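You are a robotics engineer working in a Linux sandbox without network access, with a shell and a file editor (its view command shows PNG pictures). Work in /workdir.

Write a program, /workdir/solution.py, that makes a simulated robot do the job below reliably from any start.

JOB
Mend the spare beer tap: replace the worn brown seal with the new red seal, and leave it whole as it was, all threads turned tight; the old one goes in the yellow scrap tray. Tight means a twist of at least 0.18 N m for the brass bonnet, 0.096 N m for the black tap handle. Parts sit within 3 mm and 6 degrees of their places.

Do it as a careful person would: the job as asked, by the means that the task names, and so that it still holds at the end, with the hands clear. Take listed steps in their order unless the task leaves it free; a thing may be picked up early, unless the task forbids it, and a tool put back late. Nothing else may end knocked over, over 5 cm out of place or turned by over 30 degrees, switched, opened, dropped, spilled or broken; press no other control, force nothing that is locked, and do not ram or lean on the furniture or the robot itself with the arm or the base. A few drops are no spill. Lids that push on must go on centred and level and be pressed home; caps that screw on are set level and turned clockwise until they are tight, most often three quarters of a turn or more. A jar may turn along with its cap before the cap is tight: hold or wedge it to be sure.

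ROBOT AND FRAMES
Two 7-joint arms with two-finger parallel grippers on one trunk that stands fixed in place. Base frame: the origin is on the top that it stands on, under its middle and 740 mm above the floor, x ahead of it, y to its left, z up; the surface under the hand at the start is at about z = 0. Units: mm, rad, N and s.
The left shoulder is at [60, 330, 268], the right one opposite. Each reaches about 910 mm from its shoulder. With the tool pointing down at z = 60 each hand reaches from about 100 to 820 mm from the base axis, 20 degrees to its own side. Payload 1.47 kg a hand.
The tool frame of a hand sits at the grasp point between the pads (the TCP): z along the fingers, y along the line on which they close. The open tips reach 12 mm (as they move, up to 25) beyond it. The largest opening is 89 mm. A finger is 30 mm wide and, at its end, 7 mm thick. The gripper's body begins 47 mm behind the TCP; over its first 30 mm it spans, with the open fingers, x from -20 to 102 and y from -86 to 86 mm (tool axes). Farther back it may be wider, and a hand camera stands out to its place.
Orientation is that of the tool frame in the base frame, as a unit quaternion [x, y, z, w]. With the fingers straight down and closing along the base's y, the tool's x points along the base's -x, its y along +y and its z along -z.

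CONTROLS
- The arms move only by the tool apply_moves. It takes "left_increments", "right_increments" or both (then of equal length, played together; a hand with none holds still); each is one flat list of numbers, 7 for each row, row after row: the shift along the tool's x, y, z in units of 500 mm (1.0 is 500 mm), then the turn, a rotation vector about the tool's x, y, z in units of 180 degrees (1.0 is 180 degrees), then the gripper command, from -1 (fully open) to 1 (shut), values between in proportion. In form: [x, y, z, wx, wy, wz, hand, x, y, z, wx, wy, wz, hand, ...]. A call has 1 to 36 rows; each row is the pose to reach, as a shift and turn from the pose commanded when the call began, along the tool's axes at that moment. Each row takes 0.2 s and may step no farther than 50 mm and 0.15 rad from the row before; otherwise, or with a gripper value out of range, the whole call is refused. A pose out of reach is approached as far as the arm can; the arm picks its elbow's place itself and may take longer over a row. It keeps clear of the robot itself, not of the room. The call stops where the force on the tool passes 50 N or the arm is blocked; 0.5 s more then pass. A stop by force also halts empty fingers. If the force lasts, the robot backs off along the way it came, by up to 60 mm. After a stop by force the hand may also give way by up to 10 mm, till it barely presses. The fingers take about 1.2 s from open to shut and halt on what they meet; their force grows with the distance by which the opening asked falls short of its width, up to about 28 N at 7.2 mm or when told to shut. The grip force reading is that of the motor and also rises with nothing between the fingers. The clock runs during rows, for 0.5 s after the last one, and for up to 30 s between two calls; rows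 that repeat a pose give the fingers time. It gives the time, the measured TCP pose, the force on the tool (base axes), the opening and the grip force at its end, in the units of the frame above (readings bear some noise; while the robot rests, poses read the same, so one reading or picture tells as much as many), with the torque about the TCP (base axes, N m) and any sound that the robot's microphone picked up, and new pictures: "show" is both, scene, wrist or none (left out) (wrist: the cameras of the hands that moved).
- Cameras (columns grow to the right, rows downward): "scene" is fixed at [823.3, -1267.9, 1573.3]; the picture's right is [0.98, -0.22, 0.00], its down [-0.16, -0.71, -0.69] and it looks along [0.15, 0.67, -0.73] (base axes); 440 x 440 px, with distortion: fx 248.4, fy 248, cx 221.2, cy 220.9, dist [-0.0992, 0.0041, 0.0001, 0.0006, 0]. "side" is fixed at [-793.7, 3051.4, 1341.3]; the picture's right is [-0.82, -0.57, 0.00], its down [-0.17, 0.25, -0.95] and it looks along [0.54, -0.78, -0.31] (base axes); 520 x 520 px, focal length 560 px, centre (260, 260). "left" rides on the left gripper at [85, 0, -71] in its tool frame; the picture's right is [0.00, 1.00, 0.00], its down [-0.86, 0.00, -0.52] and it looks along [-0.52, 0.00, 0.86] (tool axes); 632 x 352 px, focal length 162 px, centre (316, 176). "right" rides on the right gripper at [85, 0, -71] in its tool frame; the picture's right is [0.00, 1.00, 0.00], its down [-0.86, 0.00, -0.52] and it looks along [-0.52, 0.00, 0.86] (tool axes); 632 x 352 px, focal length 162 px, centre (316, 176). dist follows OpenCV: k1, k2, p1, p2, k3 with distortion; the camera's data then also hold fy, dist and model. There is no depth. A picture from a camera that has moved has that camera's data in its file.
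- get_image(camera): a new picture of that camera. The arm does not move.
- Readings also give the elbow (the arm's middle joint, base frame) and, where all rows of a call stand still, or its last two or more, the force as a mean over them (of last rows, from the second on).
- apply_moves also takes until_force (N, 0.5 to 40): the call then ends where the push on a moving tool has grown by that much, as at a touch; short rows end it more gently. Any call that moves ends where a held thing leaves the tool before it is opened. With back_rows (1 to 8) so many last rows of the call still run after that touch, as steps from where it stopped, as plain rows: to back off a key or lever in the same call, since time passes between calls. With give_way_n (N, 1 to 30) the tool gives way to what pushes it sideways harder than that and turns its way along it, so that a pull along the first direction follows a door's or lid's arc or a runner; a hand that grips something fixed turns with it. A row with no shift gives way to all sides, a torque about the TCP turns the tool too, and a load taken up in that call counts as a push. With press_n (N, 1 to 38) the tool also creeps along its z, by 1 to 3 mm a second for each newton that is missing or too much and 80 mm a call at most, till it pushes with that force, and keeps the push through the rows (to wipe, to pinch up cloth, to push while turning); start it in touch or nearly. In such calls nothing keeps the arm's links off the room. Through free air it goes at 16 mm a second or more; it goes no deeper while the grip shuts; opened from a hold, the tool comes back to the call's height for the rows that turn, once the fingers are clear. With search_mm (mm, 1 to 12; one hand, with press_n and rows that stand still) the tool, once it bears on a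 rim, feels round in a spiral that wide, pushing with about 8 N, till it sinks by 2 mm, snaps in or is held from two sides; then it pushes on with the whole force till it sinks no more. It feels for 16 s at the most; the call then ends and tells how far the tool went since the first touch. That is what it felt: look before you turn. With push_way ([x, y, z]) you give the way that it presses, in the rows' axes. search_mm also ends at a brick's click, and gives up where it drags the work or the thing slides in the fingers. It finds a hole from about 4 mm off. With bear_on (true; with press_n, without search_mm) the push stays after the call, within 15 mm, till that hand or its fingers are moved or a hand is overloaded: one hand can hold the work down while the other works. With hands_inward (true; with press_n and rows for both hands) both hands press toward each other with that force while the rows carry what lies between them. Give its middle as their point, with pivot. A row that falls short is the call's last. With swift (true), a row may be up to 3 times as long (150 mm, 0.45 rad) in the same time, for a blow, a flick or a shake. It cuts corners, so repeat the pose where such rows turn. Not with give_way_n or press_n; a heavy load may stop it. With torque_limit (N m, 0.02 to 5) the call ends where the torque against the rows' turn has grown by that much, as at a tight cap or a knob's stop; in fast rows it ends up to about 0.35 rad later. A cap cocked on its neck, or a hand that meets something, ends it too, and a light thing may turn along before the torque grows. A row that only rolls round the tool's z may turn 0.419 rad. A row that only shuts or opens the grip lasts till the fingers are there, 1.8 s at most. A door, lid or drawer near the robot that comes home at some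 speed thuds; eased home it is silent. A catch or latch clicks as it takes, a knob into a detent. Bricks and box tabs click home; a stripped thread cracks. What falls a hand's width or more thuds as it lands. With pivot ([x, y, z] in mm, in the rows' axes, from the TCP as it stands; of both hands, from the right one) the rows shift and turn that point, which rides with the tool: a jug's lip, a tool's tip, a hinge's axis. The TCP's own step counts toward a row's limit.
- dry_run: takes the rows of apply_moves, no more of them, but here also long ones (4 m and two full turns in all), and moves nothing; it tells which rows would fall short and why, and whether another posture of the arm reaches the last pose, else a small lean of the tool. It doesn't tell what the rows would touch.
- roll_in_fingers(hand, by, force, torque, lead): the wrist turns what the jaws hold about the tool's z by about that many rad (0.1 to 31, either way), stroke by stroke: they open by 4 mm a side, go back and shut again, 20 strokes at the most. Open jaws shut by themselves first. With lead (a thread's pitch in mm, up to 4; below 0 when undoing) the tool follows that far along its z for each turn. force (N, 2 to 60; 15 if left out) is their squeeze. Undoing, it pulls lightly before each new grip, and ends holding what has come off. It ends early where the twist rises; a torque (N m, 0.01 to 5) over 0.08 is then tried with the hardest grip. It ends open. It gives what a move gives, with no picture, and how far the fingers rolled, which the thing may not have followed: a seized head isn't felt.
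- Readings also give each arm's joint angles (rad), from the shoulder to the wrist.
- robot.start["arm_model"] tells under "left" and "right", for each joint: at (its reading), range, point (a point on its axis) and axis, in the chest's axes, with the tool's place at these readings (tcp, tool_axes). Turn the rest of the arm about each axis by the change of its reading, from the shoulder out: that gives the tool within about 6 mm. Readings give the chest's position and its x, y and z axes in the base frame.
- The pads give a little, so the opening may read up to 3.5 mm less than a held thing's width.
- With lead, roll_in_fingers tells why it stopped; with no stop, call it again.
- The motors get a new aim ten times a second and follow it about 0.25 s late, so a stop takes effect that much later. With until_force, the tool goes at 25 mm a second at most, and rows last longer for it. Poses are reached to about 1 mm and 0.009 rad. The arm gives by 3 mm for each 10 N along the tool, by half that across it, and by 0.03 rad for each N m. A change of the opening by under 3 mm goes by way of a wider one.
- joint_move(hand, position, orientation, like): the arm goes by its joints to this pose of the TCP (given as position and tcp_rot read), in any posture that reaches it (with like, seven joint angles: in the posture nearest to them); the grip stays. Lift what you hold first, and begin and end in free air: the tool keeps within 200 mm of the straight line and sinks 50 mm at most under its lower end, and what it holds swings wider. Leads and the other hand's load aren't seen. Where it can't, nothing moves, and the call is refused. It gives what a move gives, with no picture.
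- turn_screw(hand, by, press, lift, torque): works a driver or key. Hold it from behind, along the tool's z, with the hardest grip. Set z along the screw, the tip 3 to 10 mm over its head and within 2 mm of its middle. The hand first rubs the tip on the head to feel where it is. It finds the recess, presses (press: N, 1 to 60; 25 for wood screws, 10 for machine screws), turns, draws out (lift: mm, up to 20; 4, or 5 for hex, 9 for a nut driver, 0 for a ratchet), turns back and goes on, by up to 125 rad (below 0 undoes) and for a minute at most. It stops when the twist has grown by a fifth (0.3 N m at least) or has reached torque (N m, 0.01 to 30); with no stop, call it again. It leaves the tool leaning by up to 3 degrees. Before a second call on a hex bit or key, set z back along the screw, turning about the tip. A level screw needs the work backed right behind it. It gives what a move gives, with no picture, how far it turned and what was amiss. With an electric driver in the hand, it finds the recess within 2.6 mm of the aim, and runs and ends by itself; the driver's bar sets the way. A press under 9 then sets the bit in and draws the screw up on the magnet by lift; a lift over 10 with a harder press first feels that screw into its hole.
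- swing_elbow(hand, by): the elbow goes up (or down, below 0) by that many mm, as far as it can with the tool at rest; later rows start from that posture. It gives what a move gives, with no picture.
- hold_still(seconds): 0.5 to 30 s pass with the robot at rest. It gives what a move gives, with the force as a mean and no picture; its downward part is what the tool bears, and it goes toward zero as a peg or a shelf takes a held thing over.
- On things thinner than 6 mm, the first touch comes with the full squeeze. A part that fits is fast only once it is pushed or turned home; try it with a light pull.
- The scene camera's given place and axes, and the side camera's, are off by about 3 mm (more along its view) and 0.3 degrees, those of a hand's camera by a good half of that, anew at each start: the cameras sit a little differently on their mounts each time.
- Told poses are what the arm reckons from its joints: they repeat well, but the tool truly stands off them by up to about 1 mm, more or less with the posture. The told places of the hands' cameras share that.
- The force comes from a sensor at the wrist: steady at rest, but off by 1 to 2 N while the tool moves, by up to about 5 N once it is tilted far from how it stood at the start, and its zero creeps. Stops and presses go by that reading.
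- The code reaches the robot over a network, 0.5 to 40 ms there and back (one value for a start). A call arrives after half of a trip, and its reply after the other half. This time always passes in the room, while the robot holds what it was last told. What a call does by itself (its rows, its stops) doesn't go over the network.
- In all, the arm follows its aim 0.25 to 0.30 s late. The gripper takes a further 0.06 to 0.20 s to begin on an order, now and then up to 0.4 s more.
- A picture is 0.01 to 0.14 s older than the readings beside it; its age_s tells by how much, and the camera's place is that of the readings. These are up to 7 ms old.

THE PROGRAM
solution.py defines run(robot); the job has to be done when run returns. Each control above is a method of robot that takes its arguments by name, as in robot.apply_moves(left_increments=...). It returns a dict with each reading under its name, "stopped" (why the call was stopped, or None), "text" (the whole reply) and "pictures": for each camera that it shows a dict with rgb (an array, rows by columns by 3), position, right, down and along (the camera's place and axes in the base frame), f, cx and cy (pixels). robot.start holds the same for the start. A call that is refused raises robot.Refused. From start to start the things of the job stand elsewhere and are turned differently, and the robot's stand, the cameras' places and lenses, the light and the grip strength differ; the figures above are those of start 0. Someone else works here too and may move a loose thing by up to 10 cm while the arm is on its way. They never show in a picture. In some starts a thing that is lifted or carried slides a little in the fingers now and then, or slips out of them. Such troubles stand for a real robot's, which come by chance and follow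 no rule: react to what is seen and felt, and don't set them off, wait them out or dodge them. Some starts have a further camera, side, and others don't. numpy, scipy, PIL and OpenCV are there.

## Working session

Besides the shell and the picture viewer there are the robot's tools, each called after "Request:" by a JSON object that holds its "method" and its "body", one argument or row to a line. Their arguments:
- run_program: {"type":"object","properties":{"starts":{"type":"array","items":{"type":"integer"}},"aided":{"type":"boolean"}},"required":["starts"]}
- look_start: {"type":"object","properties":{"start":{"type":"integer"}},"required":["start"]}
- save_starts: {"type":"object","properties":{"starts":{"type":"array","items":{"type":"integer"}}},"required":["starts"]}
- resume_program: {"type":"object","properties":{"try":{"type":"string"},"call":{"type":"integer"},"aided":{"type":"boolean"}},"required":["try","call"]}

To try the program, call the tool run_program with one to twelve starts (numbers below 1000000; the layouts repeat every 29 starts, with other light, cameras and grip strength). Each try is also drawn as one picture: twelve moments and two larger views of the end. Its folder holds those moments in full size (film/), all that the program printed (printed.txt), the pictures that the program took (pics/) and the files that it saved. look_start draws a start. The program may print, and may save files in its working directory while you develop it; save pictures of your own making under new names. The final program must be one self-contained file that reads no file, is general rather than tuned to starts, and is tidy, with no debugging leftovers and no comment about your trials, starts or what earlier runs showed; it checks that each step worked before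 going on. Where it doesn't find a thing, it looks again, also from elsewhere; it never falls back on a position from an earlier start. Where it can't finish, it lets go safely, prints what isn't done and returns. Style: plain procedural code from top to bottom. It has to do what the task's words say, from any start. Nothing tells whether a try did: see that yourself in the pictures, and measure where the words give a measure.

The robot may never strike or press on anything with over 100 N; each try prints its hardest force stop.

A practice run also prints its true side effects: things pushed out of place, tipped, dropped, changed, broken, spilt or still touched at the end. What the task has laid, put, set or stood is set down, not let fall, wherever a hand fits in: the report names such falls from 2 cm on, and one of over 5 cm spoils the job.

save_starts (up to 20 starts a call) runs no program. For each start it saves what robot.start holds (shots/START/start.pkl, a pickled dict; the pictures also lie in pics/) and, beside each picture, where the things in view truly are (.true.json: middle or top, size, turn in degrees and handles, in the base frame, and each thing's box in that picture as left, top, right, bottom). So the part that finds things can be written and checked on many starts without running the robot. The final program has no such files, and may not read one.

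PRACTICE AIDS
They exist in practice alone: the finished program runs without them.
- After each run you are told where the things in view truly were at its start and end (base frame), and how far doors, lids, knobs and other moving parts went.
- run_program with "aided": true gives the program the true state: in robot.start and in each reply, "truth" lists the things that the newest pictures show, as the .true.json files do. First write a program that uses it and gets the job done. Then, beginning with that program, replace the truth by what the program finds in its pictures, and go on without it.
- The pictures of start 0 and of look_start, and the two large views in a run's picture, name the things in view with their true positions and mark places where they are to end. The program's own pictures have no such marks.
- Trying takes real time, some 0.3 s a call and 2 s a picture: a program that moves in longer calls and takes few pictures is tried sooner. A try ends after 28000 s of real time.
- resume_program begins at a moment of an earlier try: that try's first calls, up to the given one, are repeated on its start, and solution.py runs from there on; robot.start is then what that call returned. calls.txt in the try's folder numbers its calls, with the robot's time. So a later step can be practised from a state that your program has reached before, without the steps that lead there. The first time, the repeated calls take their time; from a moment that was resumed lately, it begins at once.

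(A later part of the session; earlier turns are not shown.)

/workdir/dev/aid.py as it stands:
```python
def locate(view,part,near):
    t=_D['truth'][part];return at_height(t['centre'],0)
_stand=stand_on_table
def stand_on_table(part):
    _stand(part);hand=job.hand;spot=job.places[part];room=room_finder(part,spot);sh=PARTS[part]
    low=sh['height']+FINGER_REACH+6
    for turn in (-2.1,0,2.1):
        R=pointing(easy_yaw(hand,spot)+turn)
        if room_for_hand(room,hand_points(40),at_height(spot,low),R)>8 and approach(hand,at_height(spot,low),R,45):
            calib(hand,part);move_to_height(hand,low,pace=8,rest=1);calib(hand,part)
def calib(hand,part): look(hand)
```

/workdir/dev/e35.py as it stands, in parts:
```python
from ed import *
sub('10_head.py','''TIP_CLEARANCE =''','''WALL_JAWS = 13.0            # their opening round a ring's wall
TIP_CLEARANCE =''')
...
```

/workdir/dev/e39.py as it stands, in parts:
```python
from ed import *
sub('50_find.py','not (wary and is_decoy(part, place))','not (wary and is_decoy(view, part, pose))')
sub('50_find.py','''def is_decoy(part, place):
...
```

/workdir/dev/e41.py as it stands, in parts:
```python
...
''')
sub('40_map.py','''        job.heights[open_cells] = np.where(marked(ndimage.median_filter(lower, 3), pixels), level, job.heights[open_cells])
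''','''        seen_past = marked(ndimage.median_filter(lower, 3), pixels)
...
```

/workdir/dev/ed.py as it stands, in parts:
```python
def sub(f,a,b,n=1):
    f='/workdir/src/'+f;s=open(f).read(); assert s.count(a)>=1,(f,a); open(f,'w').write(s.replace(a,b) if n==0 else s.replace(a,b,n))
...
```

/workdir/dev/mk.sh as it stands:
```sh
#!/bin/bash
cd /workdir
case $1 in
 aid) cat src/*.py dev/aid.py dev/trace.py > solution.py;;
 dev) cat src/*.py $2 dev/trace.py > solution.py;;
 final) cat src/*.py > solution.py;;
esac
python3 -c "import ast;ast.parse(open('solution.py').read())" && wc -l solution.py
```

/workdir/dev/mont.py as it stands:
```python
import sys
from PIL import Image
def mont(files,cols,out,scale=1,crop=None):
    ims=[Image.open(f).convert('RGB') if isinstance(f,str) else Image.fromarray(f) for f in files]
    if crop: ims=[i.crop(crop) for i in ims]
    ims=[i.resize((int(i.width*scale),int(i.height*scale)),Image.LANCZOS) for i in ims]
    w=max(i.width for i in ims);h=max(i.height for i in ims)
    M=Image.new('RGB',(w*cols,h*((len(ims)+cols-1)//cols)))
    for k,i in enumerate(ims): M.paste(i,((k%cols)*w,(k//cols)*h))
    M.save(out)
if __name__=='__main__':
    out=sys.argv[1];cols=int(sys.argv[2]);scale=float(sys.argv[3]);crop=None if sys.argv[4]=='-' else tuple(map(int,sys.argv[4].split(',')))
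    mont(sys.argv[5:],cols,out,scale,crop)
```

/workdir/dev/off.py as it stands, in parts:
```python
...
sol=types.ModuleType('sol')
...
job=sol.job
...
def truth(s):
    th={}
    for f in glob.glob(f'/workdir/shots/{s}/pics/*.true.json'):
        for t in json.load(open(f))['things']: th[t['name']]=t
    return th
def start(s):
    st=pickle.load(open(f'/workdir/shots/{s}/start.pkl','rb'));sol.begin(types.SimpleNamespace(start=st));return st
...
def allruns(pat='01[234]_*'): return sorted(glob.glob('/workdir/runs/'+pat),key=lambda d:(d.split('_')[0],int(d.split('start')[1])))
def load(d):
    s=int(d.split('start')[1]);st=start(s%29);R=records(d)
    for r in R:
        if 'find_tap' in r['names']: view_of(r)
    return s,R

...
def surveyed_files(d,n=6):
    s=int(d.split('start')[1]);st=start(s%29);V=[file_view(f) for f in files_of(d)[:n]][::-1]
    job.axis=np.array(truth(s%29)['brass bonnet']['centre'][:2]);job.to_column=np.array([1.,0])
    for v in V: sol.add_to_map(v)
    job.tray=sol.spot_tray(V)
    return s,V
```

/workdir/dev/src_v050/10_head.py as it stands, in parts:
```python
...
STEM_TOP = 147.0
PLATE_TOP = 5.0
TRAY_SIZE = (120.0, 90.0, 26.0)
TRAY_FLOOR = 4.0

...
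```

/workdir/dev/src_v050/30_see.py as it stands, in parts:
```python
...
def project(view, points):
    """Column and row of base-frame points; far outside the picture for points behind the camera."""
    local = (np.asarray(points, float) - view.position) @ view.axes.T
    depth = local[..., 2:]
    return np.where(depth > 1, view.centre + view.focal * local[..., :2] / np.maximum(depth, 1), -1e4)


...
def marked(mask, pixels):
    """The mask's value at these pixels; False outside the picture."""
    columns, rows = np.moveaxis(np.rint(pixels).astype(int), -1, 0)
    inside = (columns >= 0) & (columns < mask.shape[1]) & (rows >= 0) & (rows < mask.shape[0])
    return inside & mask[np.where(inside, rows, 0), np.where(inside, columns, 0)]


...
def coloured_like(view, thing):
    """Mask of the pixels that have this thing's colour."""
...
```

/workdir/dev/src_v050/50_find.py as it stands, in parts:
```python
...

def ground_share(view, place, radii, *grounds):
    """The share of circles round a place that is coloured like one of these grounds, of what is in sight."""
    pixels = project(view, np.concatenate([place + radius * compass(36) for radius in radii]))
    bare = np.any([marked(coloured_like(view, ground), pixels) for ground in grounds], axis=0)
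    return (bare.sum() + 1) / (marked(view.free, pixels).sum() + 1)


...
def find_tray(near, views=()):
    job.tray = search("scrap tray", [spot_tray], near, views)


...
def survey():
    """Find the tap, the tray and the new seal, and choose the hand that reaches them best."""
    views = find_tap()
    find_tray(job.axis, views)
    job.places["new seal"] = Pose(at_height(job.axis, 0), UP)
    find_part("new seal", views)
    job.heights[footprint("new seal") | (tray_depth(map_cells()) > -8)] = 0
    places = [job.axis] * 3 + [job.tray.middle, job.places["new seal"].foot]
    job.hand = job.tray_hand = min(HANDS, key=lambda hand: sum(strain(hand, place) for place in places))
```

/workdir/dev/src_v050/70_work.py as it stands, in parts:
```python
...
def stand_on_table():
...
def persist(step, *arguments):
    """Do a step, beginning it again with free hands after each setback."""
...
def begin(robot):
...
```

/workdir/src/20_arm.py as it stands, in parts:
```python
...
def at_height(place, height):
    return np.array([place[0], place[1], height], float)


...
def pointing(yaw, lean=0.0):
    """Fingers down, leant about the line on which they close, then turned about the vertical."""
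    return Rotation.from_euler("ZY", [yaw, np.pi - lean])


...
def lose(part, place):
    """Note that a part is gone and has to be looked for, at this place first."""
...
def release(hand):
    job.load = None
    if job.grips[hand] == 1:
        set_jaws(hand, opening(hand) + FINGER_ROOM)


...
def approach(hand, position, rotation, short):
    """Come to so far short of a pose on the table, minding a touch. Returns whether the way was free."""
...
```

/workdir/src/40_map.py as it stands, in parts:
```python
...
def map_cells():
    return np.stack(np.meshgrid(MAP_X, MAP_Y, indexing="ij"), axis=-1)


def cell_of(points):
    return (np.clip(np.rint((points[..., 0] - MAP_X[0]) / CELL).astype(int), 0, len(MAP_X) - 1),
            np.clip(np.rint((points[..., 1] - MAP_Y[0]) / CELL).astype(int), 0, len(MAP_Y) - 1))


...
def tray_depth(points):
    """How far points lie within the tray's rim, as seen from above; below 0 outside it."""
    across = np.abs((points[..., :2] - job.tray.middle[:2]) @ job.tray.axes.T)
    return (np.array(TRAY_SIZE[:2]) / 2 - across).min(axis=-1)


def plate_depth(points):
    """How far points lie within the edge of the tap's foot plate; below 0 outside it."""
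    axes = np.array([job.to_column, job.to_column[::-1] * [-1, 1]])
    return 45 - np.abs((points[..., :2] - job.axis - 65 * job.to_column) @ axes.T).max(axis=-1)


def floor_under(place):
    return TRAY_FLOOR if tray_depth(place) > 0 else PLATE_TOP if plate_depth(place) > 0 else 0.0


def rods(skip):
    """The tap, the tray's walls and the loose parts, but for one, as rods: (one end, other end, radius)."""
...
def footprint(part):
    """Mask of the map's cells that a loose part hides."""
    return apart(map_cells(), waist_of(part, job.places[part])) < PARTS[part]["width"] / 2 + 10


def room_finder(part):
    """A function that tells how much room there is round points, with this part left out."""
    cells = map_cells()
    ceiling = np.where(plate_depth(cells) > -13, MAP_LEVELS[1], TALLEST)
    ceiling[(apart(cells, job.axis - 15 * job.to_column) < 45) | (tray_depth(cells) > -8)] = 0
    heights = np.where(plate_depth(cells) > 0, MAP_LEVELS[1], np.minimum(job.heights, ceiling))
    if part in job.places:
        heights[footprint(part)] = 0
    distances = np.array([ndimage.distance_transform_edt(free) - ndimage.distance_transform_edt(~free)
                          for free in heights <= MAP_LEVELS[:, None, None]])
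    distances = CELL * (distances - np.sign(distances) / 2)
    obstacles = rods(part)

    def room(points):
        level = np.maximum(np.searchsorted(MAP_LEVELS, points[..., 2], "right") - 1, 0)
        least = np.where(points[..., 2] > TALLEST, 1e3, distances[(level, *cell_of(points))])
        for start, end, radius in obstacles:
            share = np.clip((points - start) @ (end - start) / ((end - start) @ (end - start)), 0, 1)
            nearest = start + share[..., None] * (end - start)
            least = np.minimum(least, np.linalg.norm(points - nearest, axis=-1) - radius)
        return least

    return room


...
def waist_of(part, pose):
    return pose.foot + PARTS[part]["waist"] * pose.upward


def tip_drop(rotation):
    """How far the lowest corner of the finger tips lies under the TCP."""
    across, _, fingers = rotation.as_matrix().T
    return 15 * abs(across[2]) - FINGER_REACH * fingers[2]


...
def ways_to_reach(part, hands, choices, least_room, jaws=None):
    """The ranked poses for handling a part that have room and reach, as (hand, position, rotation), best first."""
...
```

View /workdir/view/f512009.png

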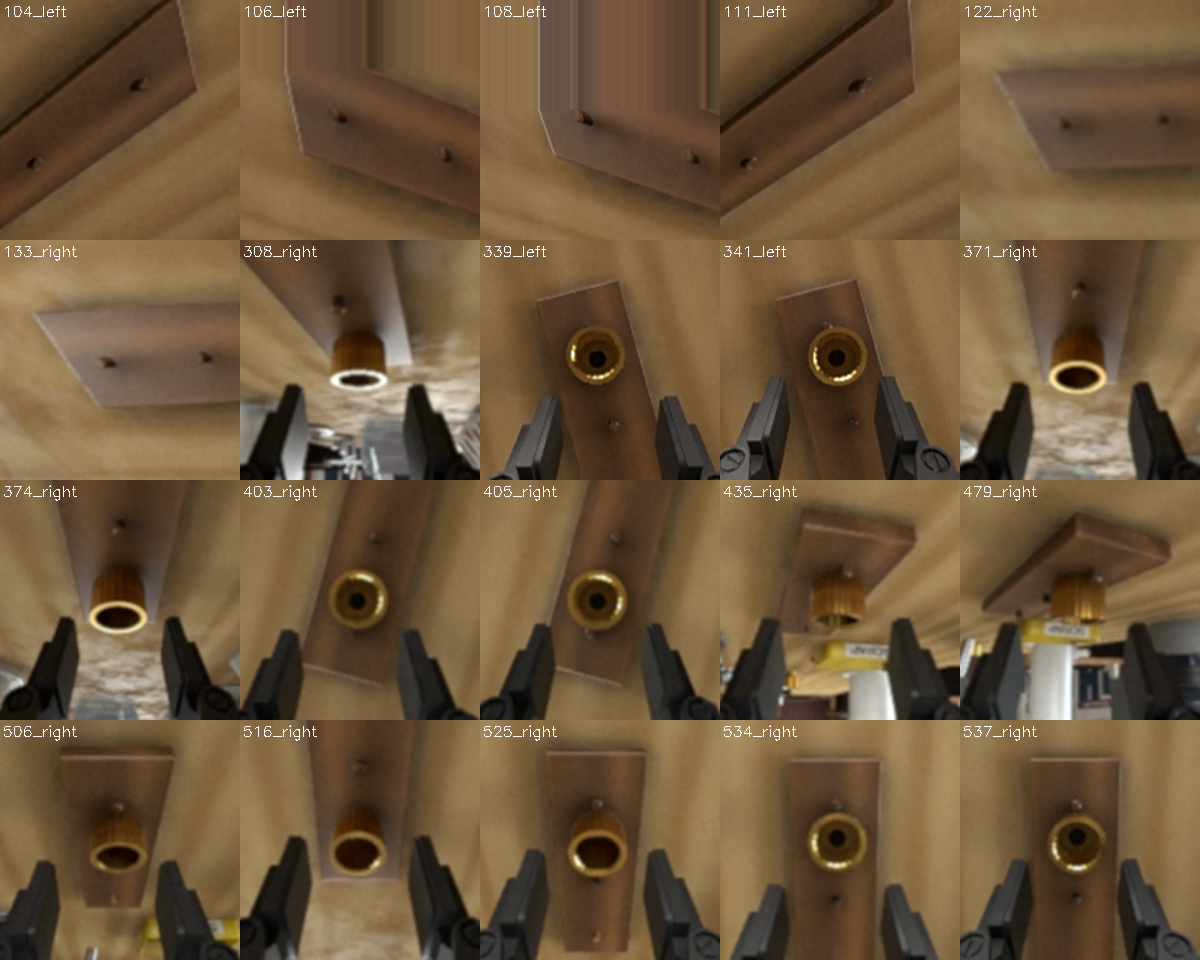

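View /workdir/view/e052.png

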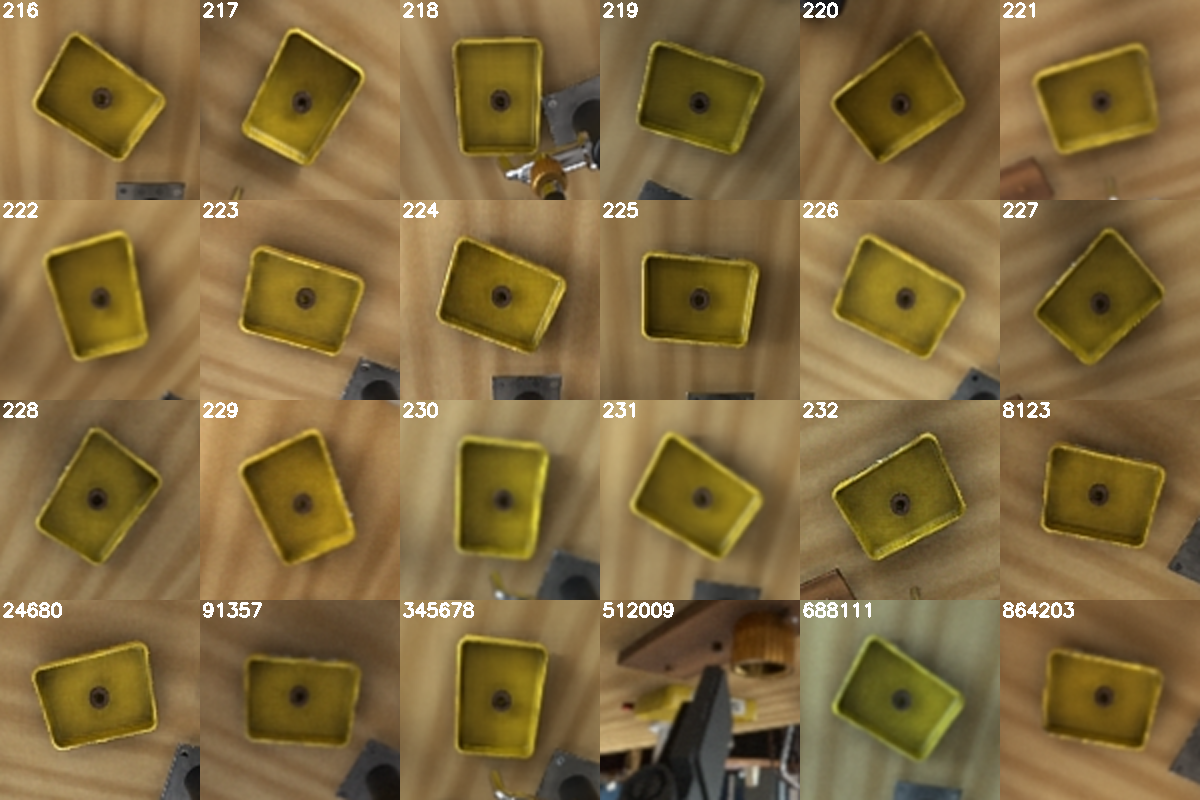

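```bash
cd /workdir/dev; cat off.py; head -30 ../runs/052_start512009/calls.txt | cut -c1-150; grep -n "left the tool\|leaves" ../runs/052_start512009/calls.txt | head; python3 - <<'E'
import json,glob
for f in sorted(glob.glob('/workdir/shots/14/pics/*.true.json'))[:4]:
    T=json.load(open(f)); T=T if isinstance(T,list) else T.get('things',T)
    for t in T:
        if 'peg' in str(t): print(t)
E
```

```text
import sys,glob,pickle,json,time,types
import numpy as np,cv2
sys.path.insert(0,'/workdir/dev')
from mont import mont
sol=types.ModuleType('sol')
exec(compile(''.join(open(f).read() for f in sorted(glob.glob('/workdir/src/*.py'))),'sol','exec'),sol.__dict__)
job=sol.job
np.set_printoptions(suppress=True,precision=2,linewidth=200)
def truth(s):
    th={}
    for f in glob.glob(f'/workdir/shots/{s}/pics/*.true.json'):
        for t in json.load(open(f))['things']: th[t['name']]=t
    return th
def start(s):
    st=pickle.load(open(f'/workdir/shots/{s}/start.pkl','rb'));sol.begin(types.SimpleNamespace(start=st));return st
def records(d):
    out=[]
    with open(d+'/views.pkl','rb') as f:
        while True:
            try: r=pickle.load(f)
            except Exception: break
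            out.append(r)
    return out
def view_of(r):
    job.reading=r['reading'];p=dict(r['pic']);p['rgb']=cv2.imdecode(p['rgb'],1);return sol.make_view(r['hand'],p)
def rundir(s,pat='01[23]'): return sorted(glob.glob(f'/workdir/runs/{pat}_start{s}'))[-1]
def mapped(s,pat='01[23]'):
    st=start(s%29);R=records(rundir(s,pat));V=[sol.make_view(h,st['pictures'][h]) for h in sol.HANDS]
    V+=[view_of(r) for r in R if 'find_tap' in r['names']]
    job.axis=np.array(truth(s%29)['brass bonnet']['centre'][:2]);job.to_column=np.array([1.,0]);job.hand=R[-1]['hand']
    for v in V: sol.add_to_map(v)
    return R,V
def mapim(z=3):
    im=cv2.applyColorMap((np.sqrt(job.heights/270)*255).astype(np.uint8),cv2.COLORMAP_TURBO)
    i,j=sol.cell_of(job.axis);im[i,j]=255
    for p in job.places.values(): im[sol.cell_of(p.foot)]=(255,0,255)
    j=max(j,100)
    return cv2.resize(im[:150,j-100:j+100,::-1][::-1,::-1].copy(),None,fx=z,fy=z,interpolation=0)
def draw(v,part,foot,up=None,size=(90,120),z=6):
    up=sol.UP if up is None else up
    c=np.rint(sol.project(v,foot+up*sol.PARTS[part]['height']/2)).astype(int);o=c-np.array(size)//2
    im=cv2.getRectSubPix(v.rgb,size,(float(o[0]+(size[0]-1)/2),float(o[1]+(size[1]-1)/2)));im=cv2.resize(im,None,fx=z,fy=z,interpolation=cv2.INTER_CUBIC)
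    for cu in sol.visible_edges(part,sol.Pose(foot,up),v.position):
        P=sol.project(v,cu)[::2];fr=sol.marked(v.free,P)
        for p,f in zip((P-o+.5)*z-.5,fr): cv2.circle(im,tuple(np.rint(p).astype(int).tolist()),1 if z>4 else 0,(0,255,0) if f else (0,120,255),-1)
    return im
def allruns(pat='01[234]_*'): return sorted(glob.glob('/workdir/runs/'+pat),key=lambda d:(d.split('_')[0],int(d.split('start')[1])))
def load(d):
    s=int(d.split('start')[1]);st=start(s%29);R=records(d)
    for r in R:
        if 'find_tap' in r['names']: view_of(r)
    return s,R

def surveyed(d):
    s=int(d.split('start')[1]);st=start(s%29);R=records(d)
    V=[sol.make_view(h,st['pictures'][h]) for h in sol.HANDS] if s<29 else []
    V+=[view_of(r) for r in R if 'find_tap' in r['names']];V=V[::-1]
    job.axis=np.array(truth(s%29)['brass bonnet']['centre'][:2]);job.to_column=np.array([1.,0]);job.hand=R[-1]['hand']
    for v in V: sol.add_to_map(v)
    job.tray=sol.spot_tray(V)
    return s,R,V

from scipy.spatial.transform import Rotation
def file_view(f,op=88.7):
    j=json.load(open(f[:-4]+'.json'));h='left' if 'left' in f else 'right'
    A=np.array([j['right'],j['down'],j['along']],float);T=np.array([[0,1,0],[-.857,0,-.515],[-.515,0,.857]])
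    R=Rotation.from_matrix(A.T@T);P=np.array(j['position'])-R.apply([85,0,-71])
    job.reading=dict(job.reading);job.reading.update({h+'_position':P,h+'_tcp_rot':R.as_quat(),h+'_opening':op})
    j['rgb']=cv2.imread(f)[...,::-1].copy();return sol.make_view(h,j)
def files_of(d): return sorted([f for f in glob.glob(d+'/pics/*.png') if 'left' in f or 'right' in f],key=lambda f:int(f.split('/')[-1].split('_')[0]))
def surveyed_files(d,n=6):
    s=int(d.split('start')[1]);st=start(s%29);V=[file_view(f) for f in files_of(d)[:n]][::-1]
    job.axis=np.array(truth(s%29)['brass bonnet']['centre'][:2]);job.to_column=np.array([1.,0])
    for v in V: sol.add_to_map(v)
    job.tray=sol.spot_tray(V)
    return s,V
1 3.1 s joint_move
2 5.9 s joint_move
3 12.2 s joint_move
4 12.3 s get_image
5 14.8 s joint_move
6 14.8 s get_image
7 17.4 s joint_move
8 17.4 s get_image
9 19.9 s joint_move
10 20.0 s get_image
11 22.9 s apply_moves
12 25.0 s joint_move
13 27.0 s joint_move
14 29.3 s joint_move
15 31.5 s joint_move
16 32.5 s apply_moves
17 36.6 s apply_moves
18 38.0 s apply_moves
19 39.2 s apply_moves
20 40.0 s apply_moves
21 41.4 s apply_moves
22 42.7 s apply_moves
23 44.1 s apply_moves
24 44.9 s apply_moves
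25 47.1 s apply_moves
26 48.5 s apply_moves
27 49.5 s apply_moves
28 50.8 s apply_moves
29 52.2 s apply_moves
30 53.4 s apply_moves
```

```bash
cd /workdir/dev; cat > t62.py <<'E'
from off import *
from scipy import ndimage
print(truth(8)['peg board'])
def spot_board(views):
    points=np.dstack([sol.map_cells(),np.full(job.heights.shape,12.)])
    seen=sum(sol.marked(v.free,sol.project(v,points)) for v in views)
    brown=sum(sol.marked(sol.coloured_like(v,'peg board'),sol.project(v,points)) for v in views)
    return ndimage.binary_opening(ndimage.binary_fill_holes((brown>0.5*seen)&(job.heights>0)),np.ones((7,7)))
ims=[]
for d in allruns('05[012]_*')+allruns('04[345]_*'):
    s,V=surveyed_files(d);B=spot_board(V);c=job.axis+[-70,-175]
    T=(np.abs(sol.map_cells()-c)<[25,85]).all(-1);near=(np.abs(sol.map_cells()-c)<[33,93]).all(-1)
    print(s,T.sum(),(B&T).sum(),(B&~near).sum(),end=' | ')
    im=(np.dstack([T,B,job.heights>0])*np.array([255,255,110])).astype(np.uint8);j=max(sol.cell_of(job.axis)[1],110)
    im=im[:150,j-110:j+110].copy();cv2.putText(im,str(s),(2,12),0,.4,(255,255,255),1);ims.append(im)
ims=ims[:36]
cv2.imwrite('/workdir/view/board.png',np.vstack([np.hstack(ims[i:i+6]) for i in range(0,len(ims),6)]))
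E
python3 t62.py
```

```text
{'name': 'peg board', 'centre': [210.0, -85.0, 10.0], 'size': [190.0, 60.0, 19.0], 'yaw': -90.0, 'tilt': 0, 'foot_top_z': [0.0, 19.0], 'box': [12, 16, 119, 51]}
204 546 433 49 | 205 504 453 49 | 206 546 546 241 | 207 504 478 0 | 208 546 454 0 | 209 546 520 13 | 210 546 513 0 | 211 504 504 0 | 212 504 443 168 | 213 546 432 0 | 214 546 546 0 | 215 546 449 891 | 216 546 544 49 | 217 546 490 7 | 218 504 504 112 | 219 546 448 0 | 220 546 390 0 | 221 546 475 383 | 222 504 451 0 | 223 546 546 199 | 224 546 444 0 | 225 504 417 161 | 226 546 546 195 | 227 546 481 56 | 228 504 504 0 | 229 504 455 0 | 230 546 429 0 | 231 546 425 0 | 232 546 539 231 | 8123 546 546 76 | 24680 546 546 105 | 91357 546 546 139 | 345678 546 543 8 | 512009 546 389 0 | 688111 546 479 49 | 864203 546 514 0 | 175 546 494 139 | 176 504 462 457 | 177 546 546 82 | 178 504 495 167 | 179 546 368 0 | 180 546 537 0 | 181 546 538 49 | 182 504 438 0 | 183 504 396 0 | 184 546 546 49 | 185 546 540 49 | 186 546 375 2457 | 187 546 408 0 | 188 546 386 0 | 189 504 438 154 | 190 546 436 11 | 191 546 436 0 | 192 546 485 334 | 193 504 419 0 | 194 546 504 126 | 195 546 468 84 | 196 504 483 300 | 197 546 458 0 | 198 546 468 236 | 199 504 260 0 | 200 504 390 0 | 201 546 469 7 | 202 546 514 0 | 203 546 448 0 | 5004 546 532 0 | 61207 546 512 344 | 130555 504 393 351 | 272718 504 368 0 | 404041 546 487 63 | 777777 504 474 0 | 999331 546 537 85 | 
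```

View /workdir/view/board.png

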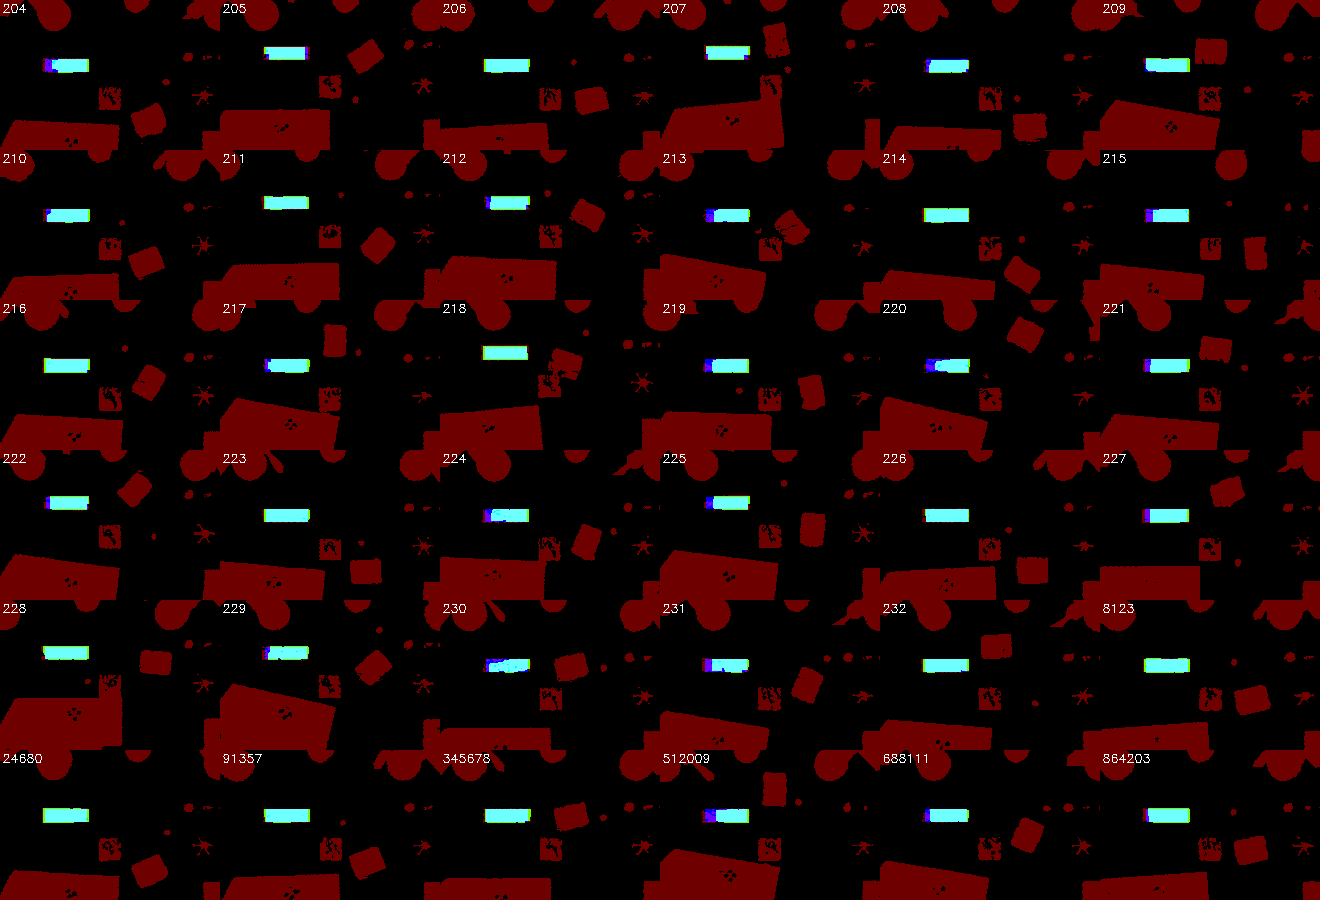

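```bash
cd /workdir/dev; cat > t63.py <<'E'
from off import *
from scipy import ndimage
def spot_board(views,k):
    cells=sol.map_cells()
    points=np.dstack([cells,np.full(job.heights.shape,12.)])
    brown=sum(sol.marked(sol.coloured_like(v,'peg board'),sol.project(v,points)) for v in views)
    low=job.heights<=21
    m={0:(brown>0)&low,1:(brown>1)&low,2:(brown>0)&low&(job.heights>0),3:(brown+(job.heights>0)>1)&low}[k]
    return ndimage.binary_opening(ndimage.binary_closing(m,iterations=2),np.ones((9,9)))
ims=[];R={k:[] for k in range(4)}
for d in allruns('05[012]_*')+allruns('04[345]_*'):
    s,V=surveyed_files(d);c=job.axis+[-70,-175]
    T=(np.abs(sol.map_cells()-c)<[26,91]).all(-1);near=(np.abs(sol.map_cells()-c)<[38,103]).all(-1)
    for k in R:
        B=spot_board(V,k);R[k].append((s,(B&T).sum()/T.sum(),(B&~near).sum()))
        if k==3:
            im=(np.dstack([T,B,job.heights>0])*np.array([255,255,110])).astype(np.uint8);j=max(sol.cell_of(job.axis)[1],110)
            im=im[:150,j-110:j+110].copy();cv2.putText(im,str(s),(2,12),0,.4,(255,255,255),1);ims.append((R[k][-1][1]-R[k][-1][2]/300,im))
for k,v in R.items():
    a=np.array(v);print(k,np.percentile(a[:,1],[0,5,25,50]),[(int(x[0]),int(x[2])) for x in a if x[2]])
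ims=[i[1] for i in sorted(ims,key=lambda i:i[0])[:12]]
cv2.imwrite('/workdir/view/board.png',np.vstack([np.hstack(ims[i:i+6]) for i in range(0,len(ims),6)]))
E
python3 t63.py
```

```text
0 [1. 1. 1. 1.] [(204, 280), (205, 883), (206, 11), (207, 1219), (208, 638), (211, 948), (212, 1144), (214, 106), (215, 797), (216, 505), (217, 38), (218, 1791), (220, 584), (221, 9), (222, 631), (223, 340), (224, 198), (225, 378), (226, 203), (227, 585), (228, 936), (229, 1200), (230, 123), (231, 99), (232, 393), (8123, 103), (24680, 1086), (345678, 212), (688111, 283), (175, 487), (176, 1507), (177, 214), (178, 1311), (179, 276), (181, 25), (182, 860), (183, 1051), (186, 828), (187, 578), (189, 1385), (190, 31), (191, 467), (193, 277), (194, 425), (195, 331), (196, 906), (198, 549), (199, 693), (200, 1424), (201, 138), (202, 391), (203, 306), (5004, 72), (61207, 1086), (130555, 1116), (272718, 885), (404041, 602), (777777, 1541), (999331, 338)]
1 [0.96 0.98 1.   1.  ] [(211, 282), (214, 29), (217, 9), (226, 25), (228, 424), (176, 81), (177, 76), (182, 110), (186, 90), (189, 81), (198, 40), (5004, 11), (130555, 415)]
2 [0.7  0.75 0.9  0.96] [(205, 90), (207, 90), (215, 199), (218, 81), (223, 81), (232, 108), (24680, 162), (176, 171), (178, 179), (186, 524), (194, 106), (196, 90), (198, 171), (61207, 99), (777777, 189), (999331, 90)]
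3 [0.98 1.   1.   1.  ] [(205, 90), (207, 90), (211, 282), (214, 29), (215, 278), (216, 90), (217, 9), (218, 162), (223, 81), (226, 25), (228, 424), (229, 99), (232, 108), (24680, 261), (175, 81), (176, 279), (177, 76), (178, 179), (182, 110), (186, 533), (189, 81), (194, 106), (195, 81), (196, 90), (198, 211), (5004, 11), (61207, 390), (130555, 452), (777777, 189), (999331, 90)]
```

```bash
cd /workdir/dev; cat > e42.py <<'E'
from ed import *
sub('10_head.py','PLATE_TOP = 5.0\n','PLATE_TOP = 5.0\nBOARD_TOP = 12.0            # of the peg board, without its pegs\n')
sub('40_map.py','''def floor_under(place):
    return TRAY_FLOOR if tray_depth(place) > 0 else PLATE_TOP if plate_depth(place) > 0 else 0.0
''','''def floor_under(place):
    if tray_depth(place) > 0:
        return TRAY_FLOOR
    return PLATE_TOP if plate_depth(place) > 0 else BOARD_TOP if job.board[cell_of(place)] else 0.0
''')
sub('40_map.py','''    if part in job.places:
        heights[footprint(part)] = 0
''','''    if part in job.places:
        if floor_under(waist_of(part, job.places[part])) == BOARD_TOP:
            heights[job.board] = BOARD_TOP
        heights[footprint(part)] = 0
''')
sub('50_find.py','''def ground_share(''','''def spot_board(views):
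    """Mask of the map's cells on the peg board: the patch of its colour that stands out most from the table."""
    points = np.dstack([map_cells(), np.full(job.heights.shape, BOARD_TOP)])
    votes = sum(marked(coloured_like(view, "peg board"), project(view, points)) for view in views)
    mask = ndimage.binary_closing((votes > 1) & (job.heights < 2 * BOARD_TOP), iterations=2)
    labels, count = ndimage.label(ndimage.binary_opening(mask, np.ones((9, 9))))
    raised = [100, *(np.count_nonzero(job.heights[labels == label]) for label in range(1, count + 1))]
    return (labels > 0) & (labels == np.argmax(raised))


def ground_share(''')
sub('50_find.py','''    find_tray(job.axis, views)
''','''    job.board = spot_board(views)
    find_tray(job.axis, views)
''')
E
python3 e42.py; sed -i 's/    job.tray=sol.spot_tray(V)/    job.tray=sol.spot_tray(V);job.board=sol.spot_board(V)/' off.py
cat > t64.py <<'E'
from off import *
R=[];ims=[]
for d in allruns('05[012]_*')+allruns('04[345]_*')+allruns('041_*')+allruns('031_*'):
    s,V=surveyed_files(d);c=job.axis+[-70,-175];B=job.board
    T=(np.abs(sol.map_cells()-c)<[26,91]).all(-1);near=(np.abs(sol.map_cells()-c)<[38,103]).all(-1)
    R.append((s,(B&T).sum()/T.sum(),(B&~near).sum(),(np.abs(sol.map_cells()[B]-c)-[30,95]).max() if B.any() else -1))
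a=np.array(R);print(len(a),np.percentile(a[:,1],[0,5,25,50]),[(int(x[0]),int(x[2]),x[3]) for x in a if x[2]],np.percentile(a[:,3],[50,75,90,95]))
E
python3 t64.py
```

```text
96 [0.96 0.98 1.   1.  ] [(214, 29, np.float64(14.0)), (217, 9, np.float64(10.0)), (226, 25, np.float64(14.0)), (177, 76, np.float64(18.0)), (198, 40, np.float64(14.0)), (5004, 11, np.float64(10.0)), (120, 10, np.float64(8.0))] [ 2.   2.5  6.  10. ]
```

```bash
cd /workdir/dev; cat > e43.py <<'E'
from ed import *
sub('50_find.py','''    return (labels > 0) & (labels == np.argmax(raised))''','''    return ndimage.binary_erosion((labels > 0) & (labels == np.argmax(raised)))''')
E
python3 e43.py; cat > dumpb.py <<'E'

# practice only: leave parts on the peg board, then recover them
def _dump():
    rng=_dump.rng;hand,part=job.load.hand,job.load.part
    for _ in range(200):
        off=np.array([rng.uniform(-20,20),rng.uniform(-85,85)])
        spot=at_height(job.axis+[-70,-175]+off,0)
        rot=pointing(rng.uniform(0,6.28),rng.choice([-0.95,0]) if part=='bonnet' else 0)
        pos=spot-rot.apply(waist_of(part,job.load));pos[2]=(30 if part=='bonnet' else 24)+tip_drop(rot)
        if any(ways_to_reach(part,[hand],[(0,pos,rot)],1)) and approach(hand,pos,rot,0): break
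    else: return stand_on_table()
    release(hand);lose(part,spot);print('DUMP',part,np.round(off))
def run(robot):
    begin(robot)
    _dump.rng=np.random.default_rng(int(robot.start['pictures']['left']['rgb'].sum())%100003)
    try:
        persist(survey);persist(feel_axis);persist(carry,'handle',stand_on_table);persist(align_cameras)
        for part in ('bonnet','washer','new seal'):
            persist(carry,part,_dump);persist(carry,part,stand_on_table);print('RECOVERED',part)
    except Unfinished as e: print('FAILED',e)
    persist(clear_hands)
_QUIET=True
E
cd ..; sed -i "s/>1150/>1500/" dev/trace.py; dev/mk.sh dev dev/dumpb.py
```

```text
1687 solution.py
```

Request:
{"method": "run_program", "body": {
  "starts": [512009,3,6,7,11,16,19,23],
  "aided": true
}}

```text
start 512009: the program ran to its end; ended at 913 s after 513 calls; force stops 0; side effects: none; picture: runs/053_start512009/film.png
truly, at the start (base frame, mm): new red seal middle [207.0, 203.0, 4.0], turned 130.0 degrees; brass bonnet middle [330.0, 90.0, 114.0], turned -90.0 degrees; black tap handle middle [330.0, 90.0, 186.0], turned -90.0 degrees; scrap tray top [162.0, 108.0, 4.0], turned -1.0 degrees; beer tap leaflet middle [522.0, -96.0, 133.0], turned -100.0 degrees; peg board middle [260.0, -85.0, 10.0], turned -90.0 degrees
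truly, at the end (base frame, mm): white lever washer middle [169.0, -34.0, 4.0], turned -56.0 degrees; brass bonnet middle [344.0, -30.0, 14.0], turned -75.0 degrees; black tap handle middle [370.0, 210.0, 48.0], turned -169.0 degrees; worn brown seal middle [330.0, 90.0, 112.0], turned -90.0 degrees; scrap tray top [162.0, 108.0, 4.0], turned -1.0 degrees; blue salt shaker middle [230.0, 805.0, 32.0], turned -90.0 degrees; red vendor lid middle [230.0, -685.0, 16.0], turned -90.0 degrees; black gasket middle [40.0, -685.0, 4.0], turned -90.0 degrees; clear globe middle [230.0, -510.0, 46.0], turned -90.0 degrees; egg stand foot middle [350.0, 670.0, 65.0], turned -90.0 degrees
DUMP bonnet [-16.  -2.]
RECOVERED bonnet
DUMP washer [-10.  60.]
RECOVERED washer
DUMP new seal [-4. 29.]
RECOVERED new seal

start 3: the program ran to its end; ended at 689 s after 398 calls; force stops 0; side effects: none; picture: runs/053_start3/film.png
truly, at the start (base frame, mm): new red seal middle [247.0, 132.0, 4.0], turned 33.0 degrees; brass bonnet middle [330.0, 40.0, 114.0], turned -90.0 degrees; black tap handle middle [330.0, 40.0, 186.0], turned -90.0 degrees; scrap tray top [396.0, 200.0, 4.0], turned 104.0 degrees; beer tap leaflet middle [594.0, -175.0, 133.0], turned -86.0 degrees; yellow scrap tray middle [396.0, 200.0, 13.0], turned 104.0 degrees
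truly, at the end (base frame, mm): 
DUMP bonnet [-2. 56.]
RECOVERED bonnet
DUMP washer [-16. -56.]
RECOVERED washer
DUMP new seal [ 3. 15.]
RECOVERED new seal

start 6: the program ran to its end; ended at 571 s after 324 calls; force stops 0; side effects: none; picture: runs/053_start6/film.png
truly, at the start (base frame, mm): new red seal middle [358.0, 237.0, 4.0], turned -6.0 degrees; brass bonnet middle [330.0, 90.0, 114.0], turned -90.0 degrees; black tap handle middle [330.0, 90.0, 186.0], turned -90.0 degrees; scrap tray top [207.0, 93.0, 4.0], turned -92.0 degrees
truly, at the end (base frame, mm): new red seal middle [350.0, 230.0, 4.0], turned 78.0 degrees; white lever washer middle [411.0, 330.0, 4.0], turned -22.0 degrees; brass bonnet middle [351.0, -30.0, 14.0], turned -24.0 degrees; black tap handle middle [530.0, 250.0, 48.0], turned -146.0 degrees; worn brown seal middle [330.0, 90.0, 112.0], turned -90.0 degrees; scrap tray top [207.0, 93.0, 4.0], turned -92.0 degrees; blue salt shaker middle [230.0, 805.0, 32.0], turned -90.0 degrees; red vendor lid middle [230.0, -685.0, 16.0], turned -90.0 degrees; black gasket middle [40.0, -685.0, 4.0], turned -90.0 degrees; clear globe middle [230.0, -510.0, 46.0], turned -90.0 degrees; egg stand foot middle [350.0, 670.0, 65.0], turned -90.0 degrees; short brass stem middle [230.0, 535.0, 17.0], turned -90.0 degrees
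DUMP bonnet [  4. -85.]
RECOVERED bonnet
DUMP washer [ 19. -34.]
RECOVERED washer
DUMP new seal [-18.  32.]
RECOVERED new seal

start 7: the program ran to its end; ended at 759 s after 436 calls; force stops 0; side effects: none; picture: runs/053_start7/film.png
truly, at the start (base frame, mm): new red seal middle [290.0, 88.0, 4.0], turned -5.0 degrees; brass bonnet middle [330.0, 40.0, 114.0], turned -90.0 degrees; black tap handle middle [330.0, 40.0, 186.0], turned -90.0 degrees; scrap tray top [444.0, 181.0, 4.0], turned 111.0 degrees; beer tap leaflet middle [593.0, -134.0, 133.0], turned -88.0 degrees
truly, at the end (base frame, mm): new red seal middle [172.0, -43.0, 4.0], turned -54.0 degrees; brass bonnet middle [289.0, 180.0, 14.0], turned 18.0 degrees; black tap handle middle [351.0, -100.0, 48.0], turned 175.0 degrees; worn brown seal middle [330.0, 40.0, 112.0], turned -90.0 degrees; scrap tray top [444.0, 181.0, 4.0], turned 111.0 degrees; blue salt shaker middle [230.0, 755.0, 32.0], turned -90.0 degrees; red vendor lid middle [230.0, -735.0, 16.0], turned -90.0 degrees; clear globe middle [230.0, -560.0, 46.0], turned -90.0 degrees; black gasket middle [40.0, -735.0, 4.0], turned -90.0 degrees; peanut vendor leaflet middle [459.0, -650.0, 133.0], turned -90.0 degrees; boiled egg middle [388.0, 846.0, 35.0], turned -90.0 degrees; pulp egg flat middle [320.0, 880.0, 9.0], turned -90.0 degrees
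DUMP bonnet [ 16. -20.]
RECOVERED bonnet
DUMP washer [  4. -74.]
RECOVERED washer
DUMP new seal [ -1. -83.]
RECOVERED new seal

start 11: the program ran to its end; ended at 644 s after 370 calls; force stops 0; side effects: none; picture: runs/053_start11/film.png
truly, at the start (base frame, mm): new red seal middle [354.0, 165.0, 4.0], turned -168.0 degrees; brass bonnet middle [330.0, 40.0, 114.0], turned -90.0 degrees; black tap handle middle [330.0, 40.0, 186.0], turned -90.0 degrees; scrap tray top [490.0, 163.0, 4.0], turned -124.0 degrees; brass salt holder middle [230.0, 345.0, 18.0], turned -90.0 degrees
truly, at the end (base frame, mm): new red seal middle [369.0, 200.0, 4.0], turned 35.0 degrees; brass bonnet middle [270.0, 162.0, 14.0], turned 69.0 degrees; black tap handle middle [350.0, -100.0, 48.0], turned 176.0 degrees; scrap tray top [490.0, 163.0, 4.0], turned -124.0 degrees; blue salt shaker middle [230.0, 755.0, 32.0], turned -90.0 degrees; red vendor lid middle [230.0, -735.0, 16.0], turned -90.0 degrees; clear globe middle [230.0, -560.0, 46.0], turned -90.0 degrees; black gasket middle [40.0, -735.0, 4.0], turned -90.0 degrees; boiled egg middle [388.0, 846.0, 35.0], turned -90.0 degrees; peanut vendor leaflet middle [459.0, -650.0, 133.0], turned -90.0 degrees; pulp egg flat middle [320.0, 880.0, 9.0], turned -90.0 degrees
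DUMP bonnet [3. 5.]
RECOVERED bonnet
DUMP washer [  5. -11.]
RECOVERED washer
DUMP new seal [ 17. -61.]
RECOVERED new seal

start 16: the program ran to its end; ended at 703 s after 401 calls; force stops 0; side effects: none; picture: runs/053_start16/film.png
truly, at the start (base frame, mm): new red seal middle [360.0, -31.0, 4.0], turned -2.0 degrees; brass bonnet middle [330.0, 90.0, 114.0], turned -90.0 degrees; black tap handle middle [330.0, 90.0, 186.0], turned -90.0 degrees; scrap tray top [364.0, 255.0, 4.0], turned 10.0 degrees; yellow scrap tray middle [364.0, 255.0, 13.0], turned 10.0 degrees
truly, at the end (base frame, mm): new red seal middle [350.0, -10.0, 4.0], turned 116.0 degrees; white lever washer middle [171.0, 30.0, 4.0], turned 17.0 degrees; brass bonnet middle [350.0, -110.0, 14.0], turned 27.0 degrees; black tap handle middle [551.0, 230.0, 48.0], turned -149.0 degrees; scrap tray top [364.0, 255.0, 4.0], turned 10.0 degrees; red vendor lid middle [230.0, -685.0, 16.0], turned -90.0 degrees; black gasket middle [40.0, -685.0, 4.0], turned -90.0 degrees; clear globe middle [230.0, -510.0, 46.0], turned -90.0 degrees; egg stand foot middle [350.0, 670.0, 65.0], turned -90.0 degrees
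DUMP bonnet [-17.  41.]
RECOVERED bonnet
DUMP washer [17. 60.]
RECOVERED washer
DUMP new seal [ 20. -77.]
RECOVERED new seal

start 19: the program ran to its end; ended at 1259 s after 706 calls; force stops 0; side effects: none; picture: runs/053_start19/film.png
truly, at the start (base frame, mm): new red seal middle [343.0, 162.0, 4.0], turned -13.0 degrees; brass bonnet middle [280.0, -10.0, 114.0], turned -90.0 degrees; black tap handle middle [280.0, -10.0, 186.0], turned -90.0 degrees; scrap tray top [159.0, 86.0, 4.0], turned -43.0 degrees; beer tap leaflet middle [535.0, -191.0, 133.0], turned -98.0 degrees; brass salt holder middle [180.0, 295.0, 18.0], turned -90.0 degrees; egg carrier middle [330.0, 360.0, 9.0], turned -90.0 degrees
truly, at the end (base frame, mm): new red seal middle [340.0, 210.0, 4.0], turned 15.0 degrees; white lever washer middle [301.0, 90.0, 4.0], turned 40.0 degrees; brass bonnet middle [439.0, 130.0, 14.0], turned 7.0 degrees; black tap handle middle [301.0, -149.0, 48.0], turned 162.0 degrees; worn brown seal middle [280.0, -10.0, 112.0], turned -90.0 degrees; scrap tray top [159.0, 86.0, 4.0], turned -43.0 degrees; clear globe middle [180.0, -610.0, 46.0], turned -90.0 degrees; red vendor lid middle [180.0, -785.0, 16.0], turned -90.0 degrees; peanut vendor leaflet middle [409.0, -700.0, 133.0], turned -90.0 degrees; pulp egg flat middle [270.0, 830.0, 9.0], turned -90.0 degrees; black gasket middle [-10.0, -785.0, 4.0], turned -90.0 degrees; silver top ring middle [-10.0, -610.0, 6.0], turned -90.0 degrees
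DUMP bonnet [11. 36.]
RECOVERED bonnet
DUMP washer [-19.  64.]
RECOVERED washer
DUMP new seal [14. 30.]
RECOVERED new seal

start 23: the program ran to its end; ended at 1151 s after 673 calls; force stops 0; side effects: none; picture: runs/053_start23/film.png
truly, at the start (base frame, mm): new red seal middle [318.0, 114.0, 4.0], turned 108.0 degrees; brass bonnet middle [330.0, 40.0, 114.0], turned -90.0 degrees; black tap handle middle [330.0, 40.0, 186.0], turned -90.0 degrees; scrap tray top [472.0, 205.0, 4.0], turned -89.0 degrees; brass salt holder middle [230.0, 345.0, 18.0], turned -90.0 degrees; yellow scrap tray middle [472.0, 205.0, 13.0], turned -89.0 degrees; long black stem middle [230.0, 420.0, 23.0], turned -90.0 degrees
truly, at the end (base frame, mm): new red seal middle [330.0, 139.0, 4.0], turned 36.0 degrees; white lever washer middle [254.0, 139.0, 4.0], turned -25.0 degrees; brass bonnet middle [310.0, 226.0, 14.0], turned -45.0 degrees; black tap handle middle [350.0, -101.0, 48.0], turned 173.0 degrees; scrap tray top [473.0, 206.0, 4.0], turned -89.0 degrees; blue salt shaker middle [230.0, 755.0, 32.0], turned -90.0 degrees; red vendor lid middle [230.0, -735.0, 16.0], turned -90.0 degrees; clear globe middle [230.0, -560.0, 46.0], turned -90.0 degrees; black gasket middle [40.0, -735.0, 4.0], turned -90.0 degrees; boiled egg middle [388.0, 846.0, 35.0], turned -90.0 degrees; peanut vendor leaflet middle [459.0, -650.0, 133.0], turned -90.0 degrees; pulp egg flat middle [320.0, 880.0, 9.0], turned -90.0 degrees
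DUMP bonnet [  2. -77.]
RECOVERED bonnet
DUMP washer [-6. -4.]
RECOVERED washer
DUMP new seal [-19. -31.]
RECOVERED new seal
```

```bash
cd /workdir; dev/mk.sh final; awk 'length>120{print NR,length}' solution.py; cp solution.py dev/solution_v054.py; rm -rf dev/src_v054; cp -r src dev/src_v054; grep -h '#####' runs/053_*/trace.txt | grep Trying | sed 's/bonnet\|washer\|new seal/X/' | sort | uniq -c | sort -rn
```

```text
1605 solution.py
     27 ##### Trying again: the X does not lie as it was last seen.
     19 ##### Trying again: the X is not to be seen where it was.
      6 ##### Trying again: the fingers met something beside the X.
      3 ##### Trying again: no hand could get at the X.
      2 ##### Trying again: the fingers did not shut on the X alone.
      2 ##### Trying again: the X slipped out of the fingers.
      2 ##### Trying again: the X does not stand upright yet.
```

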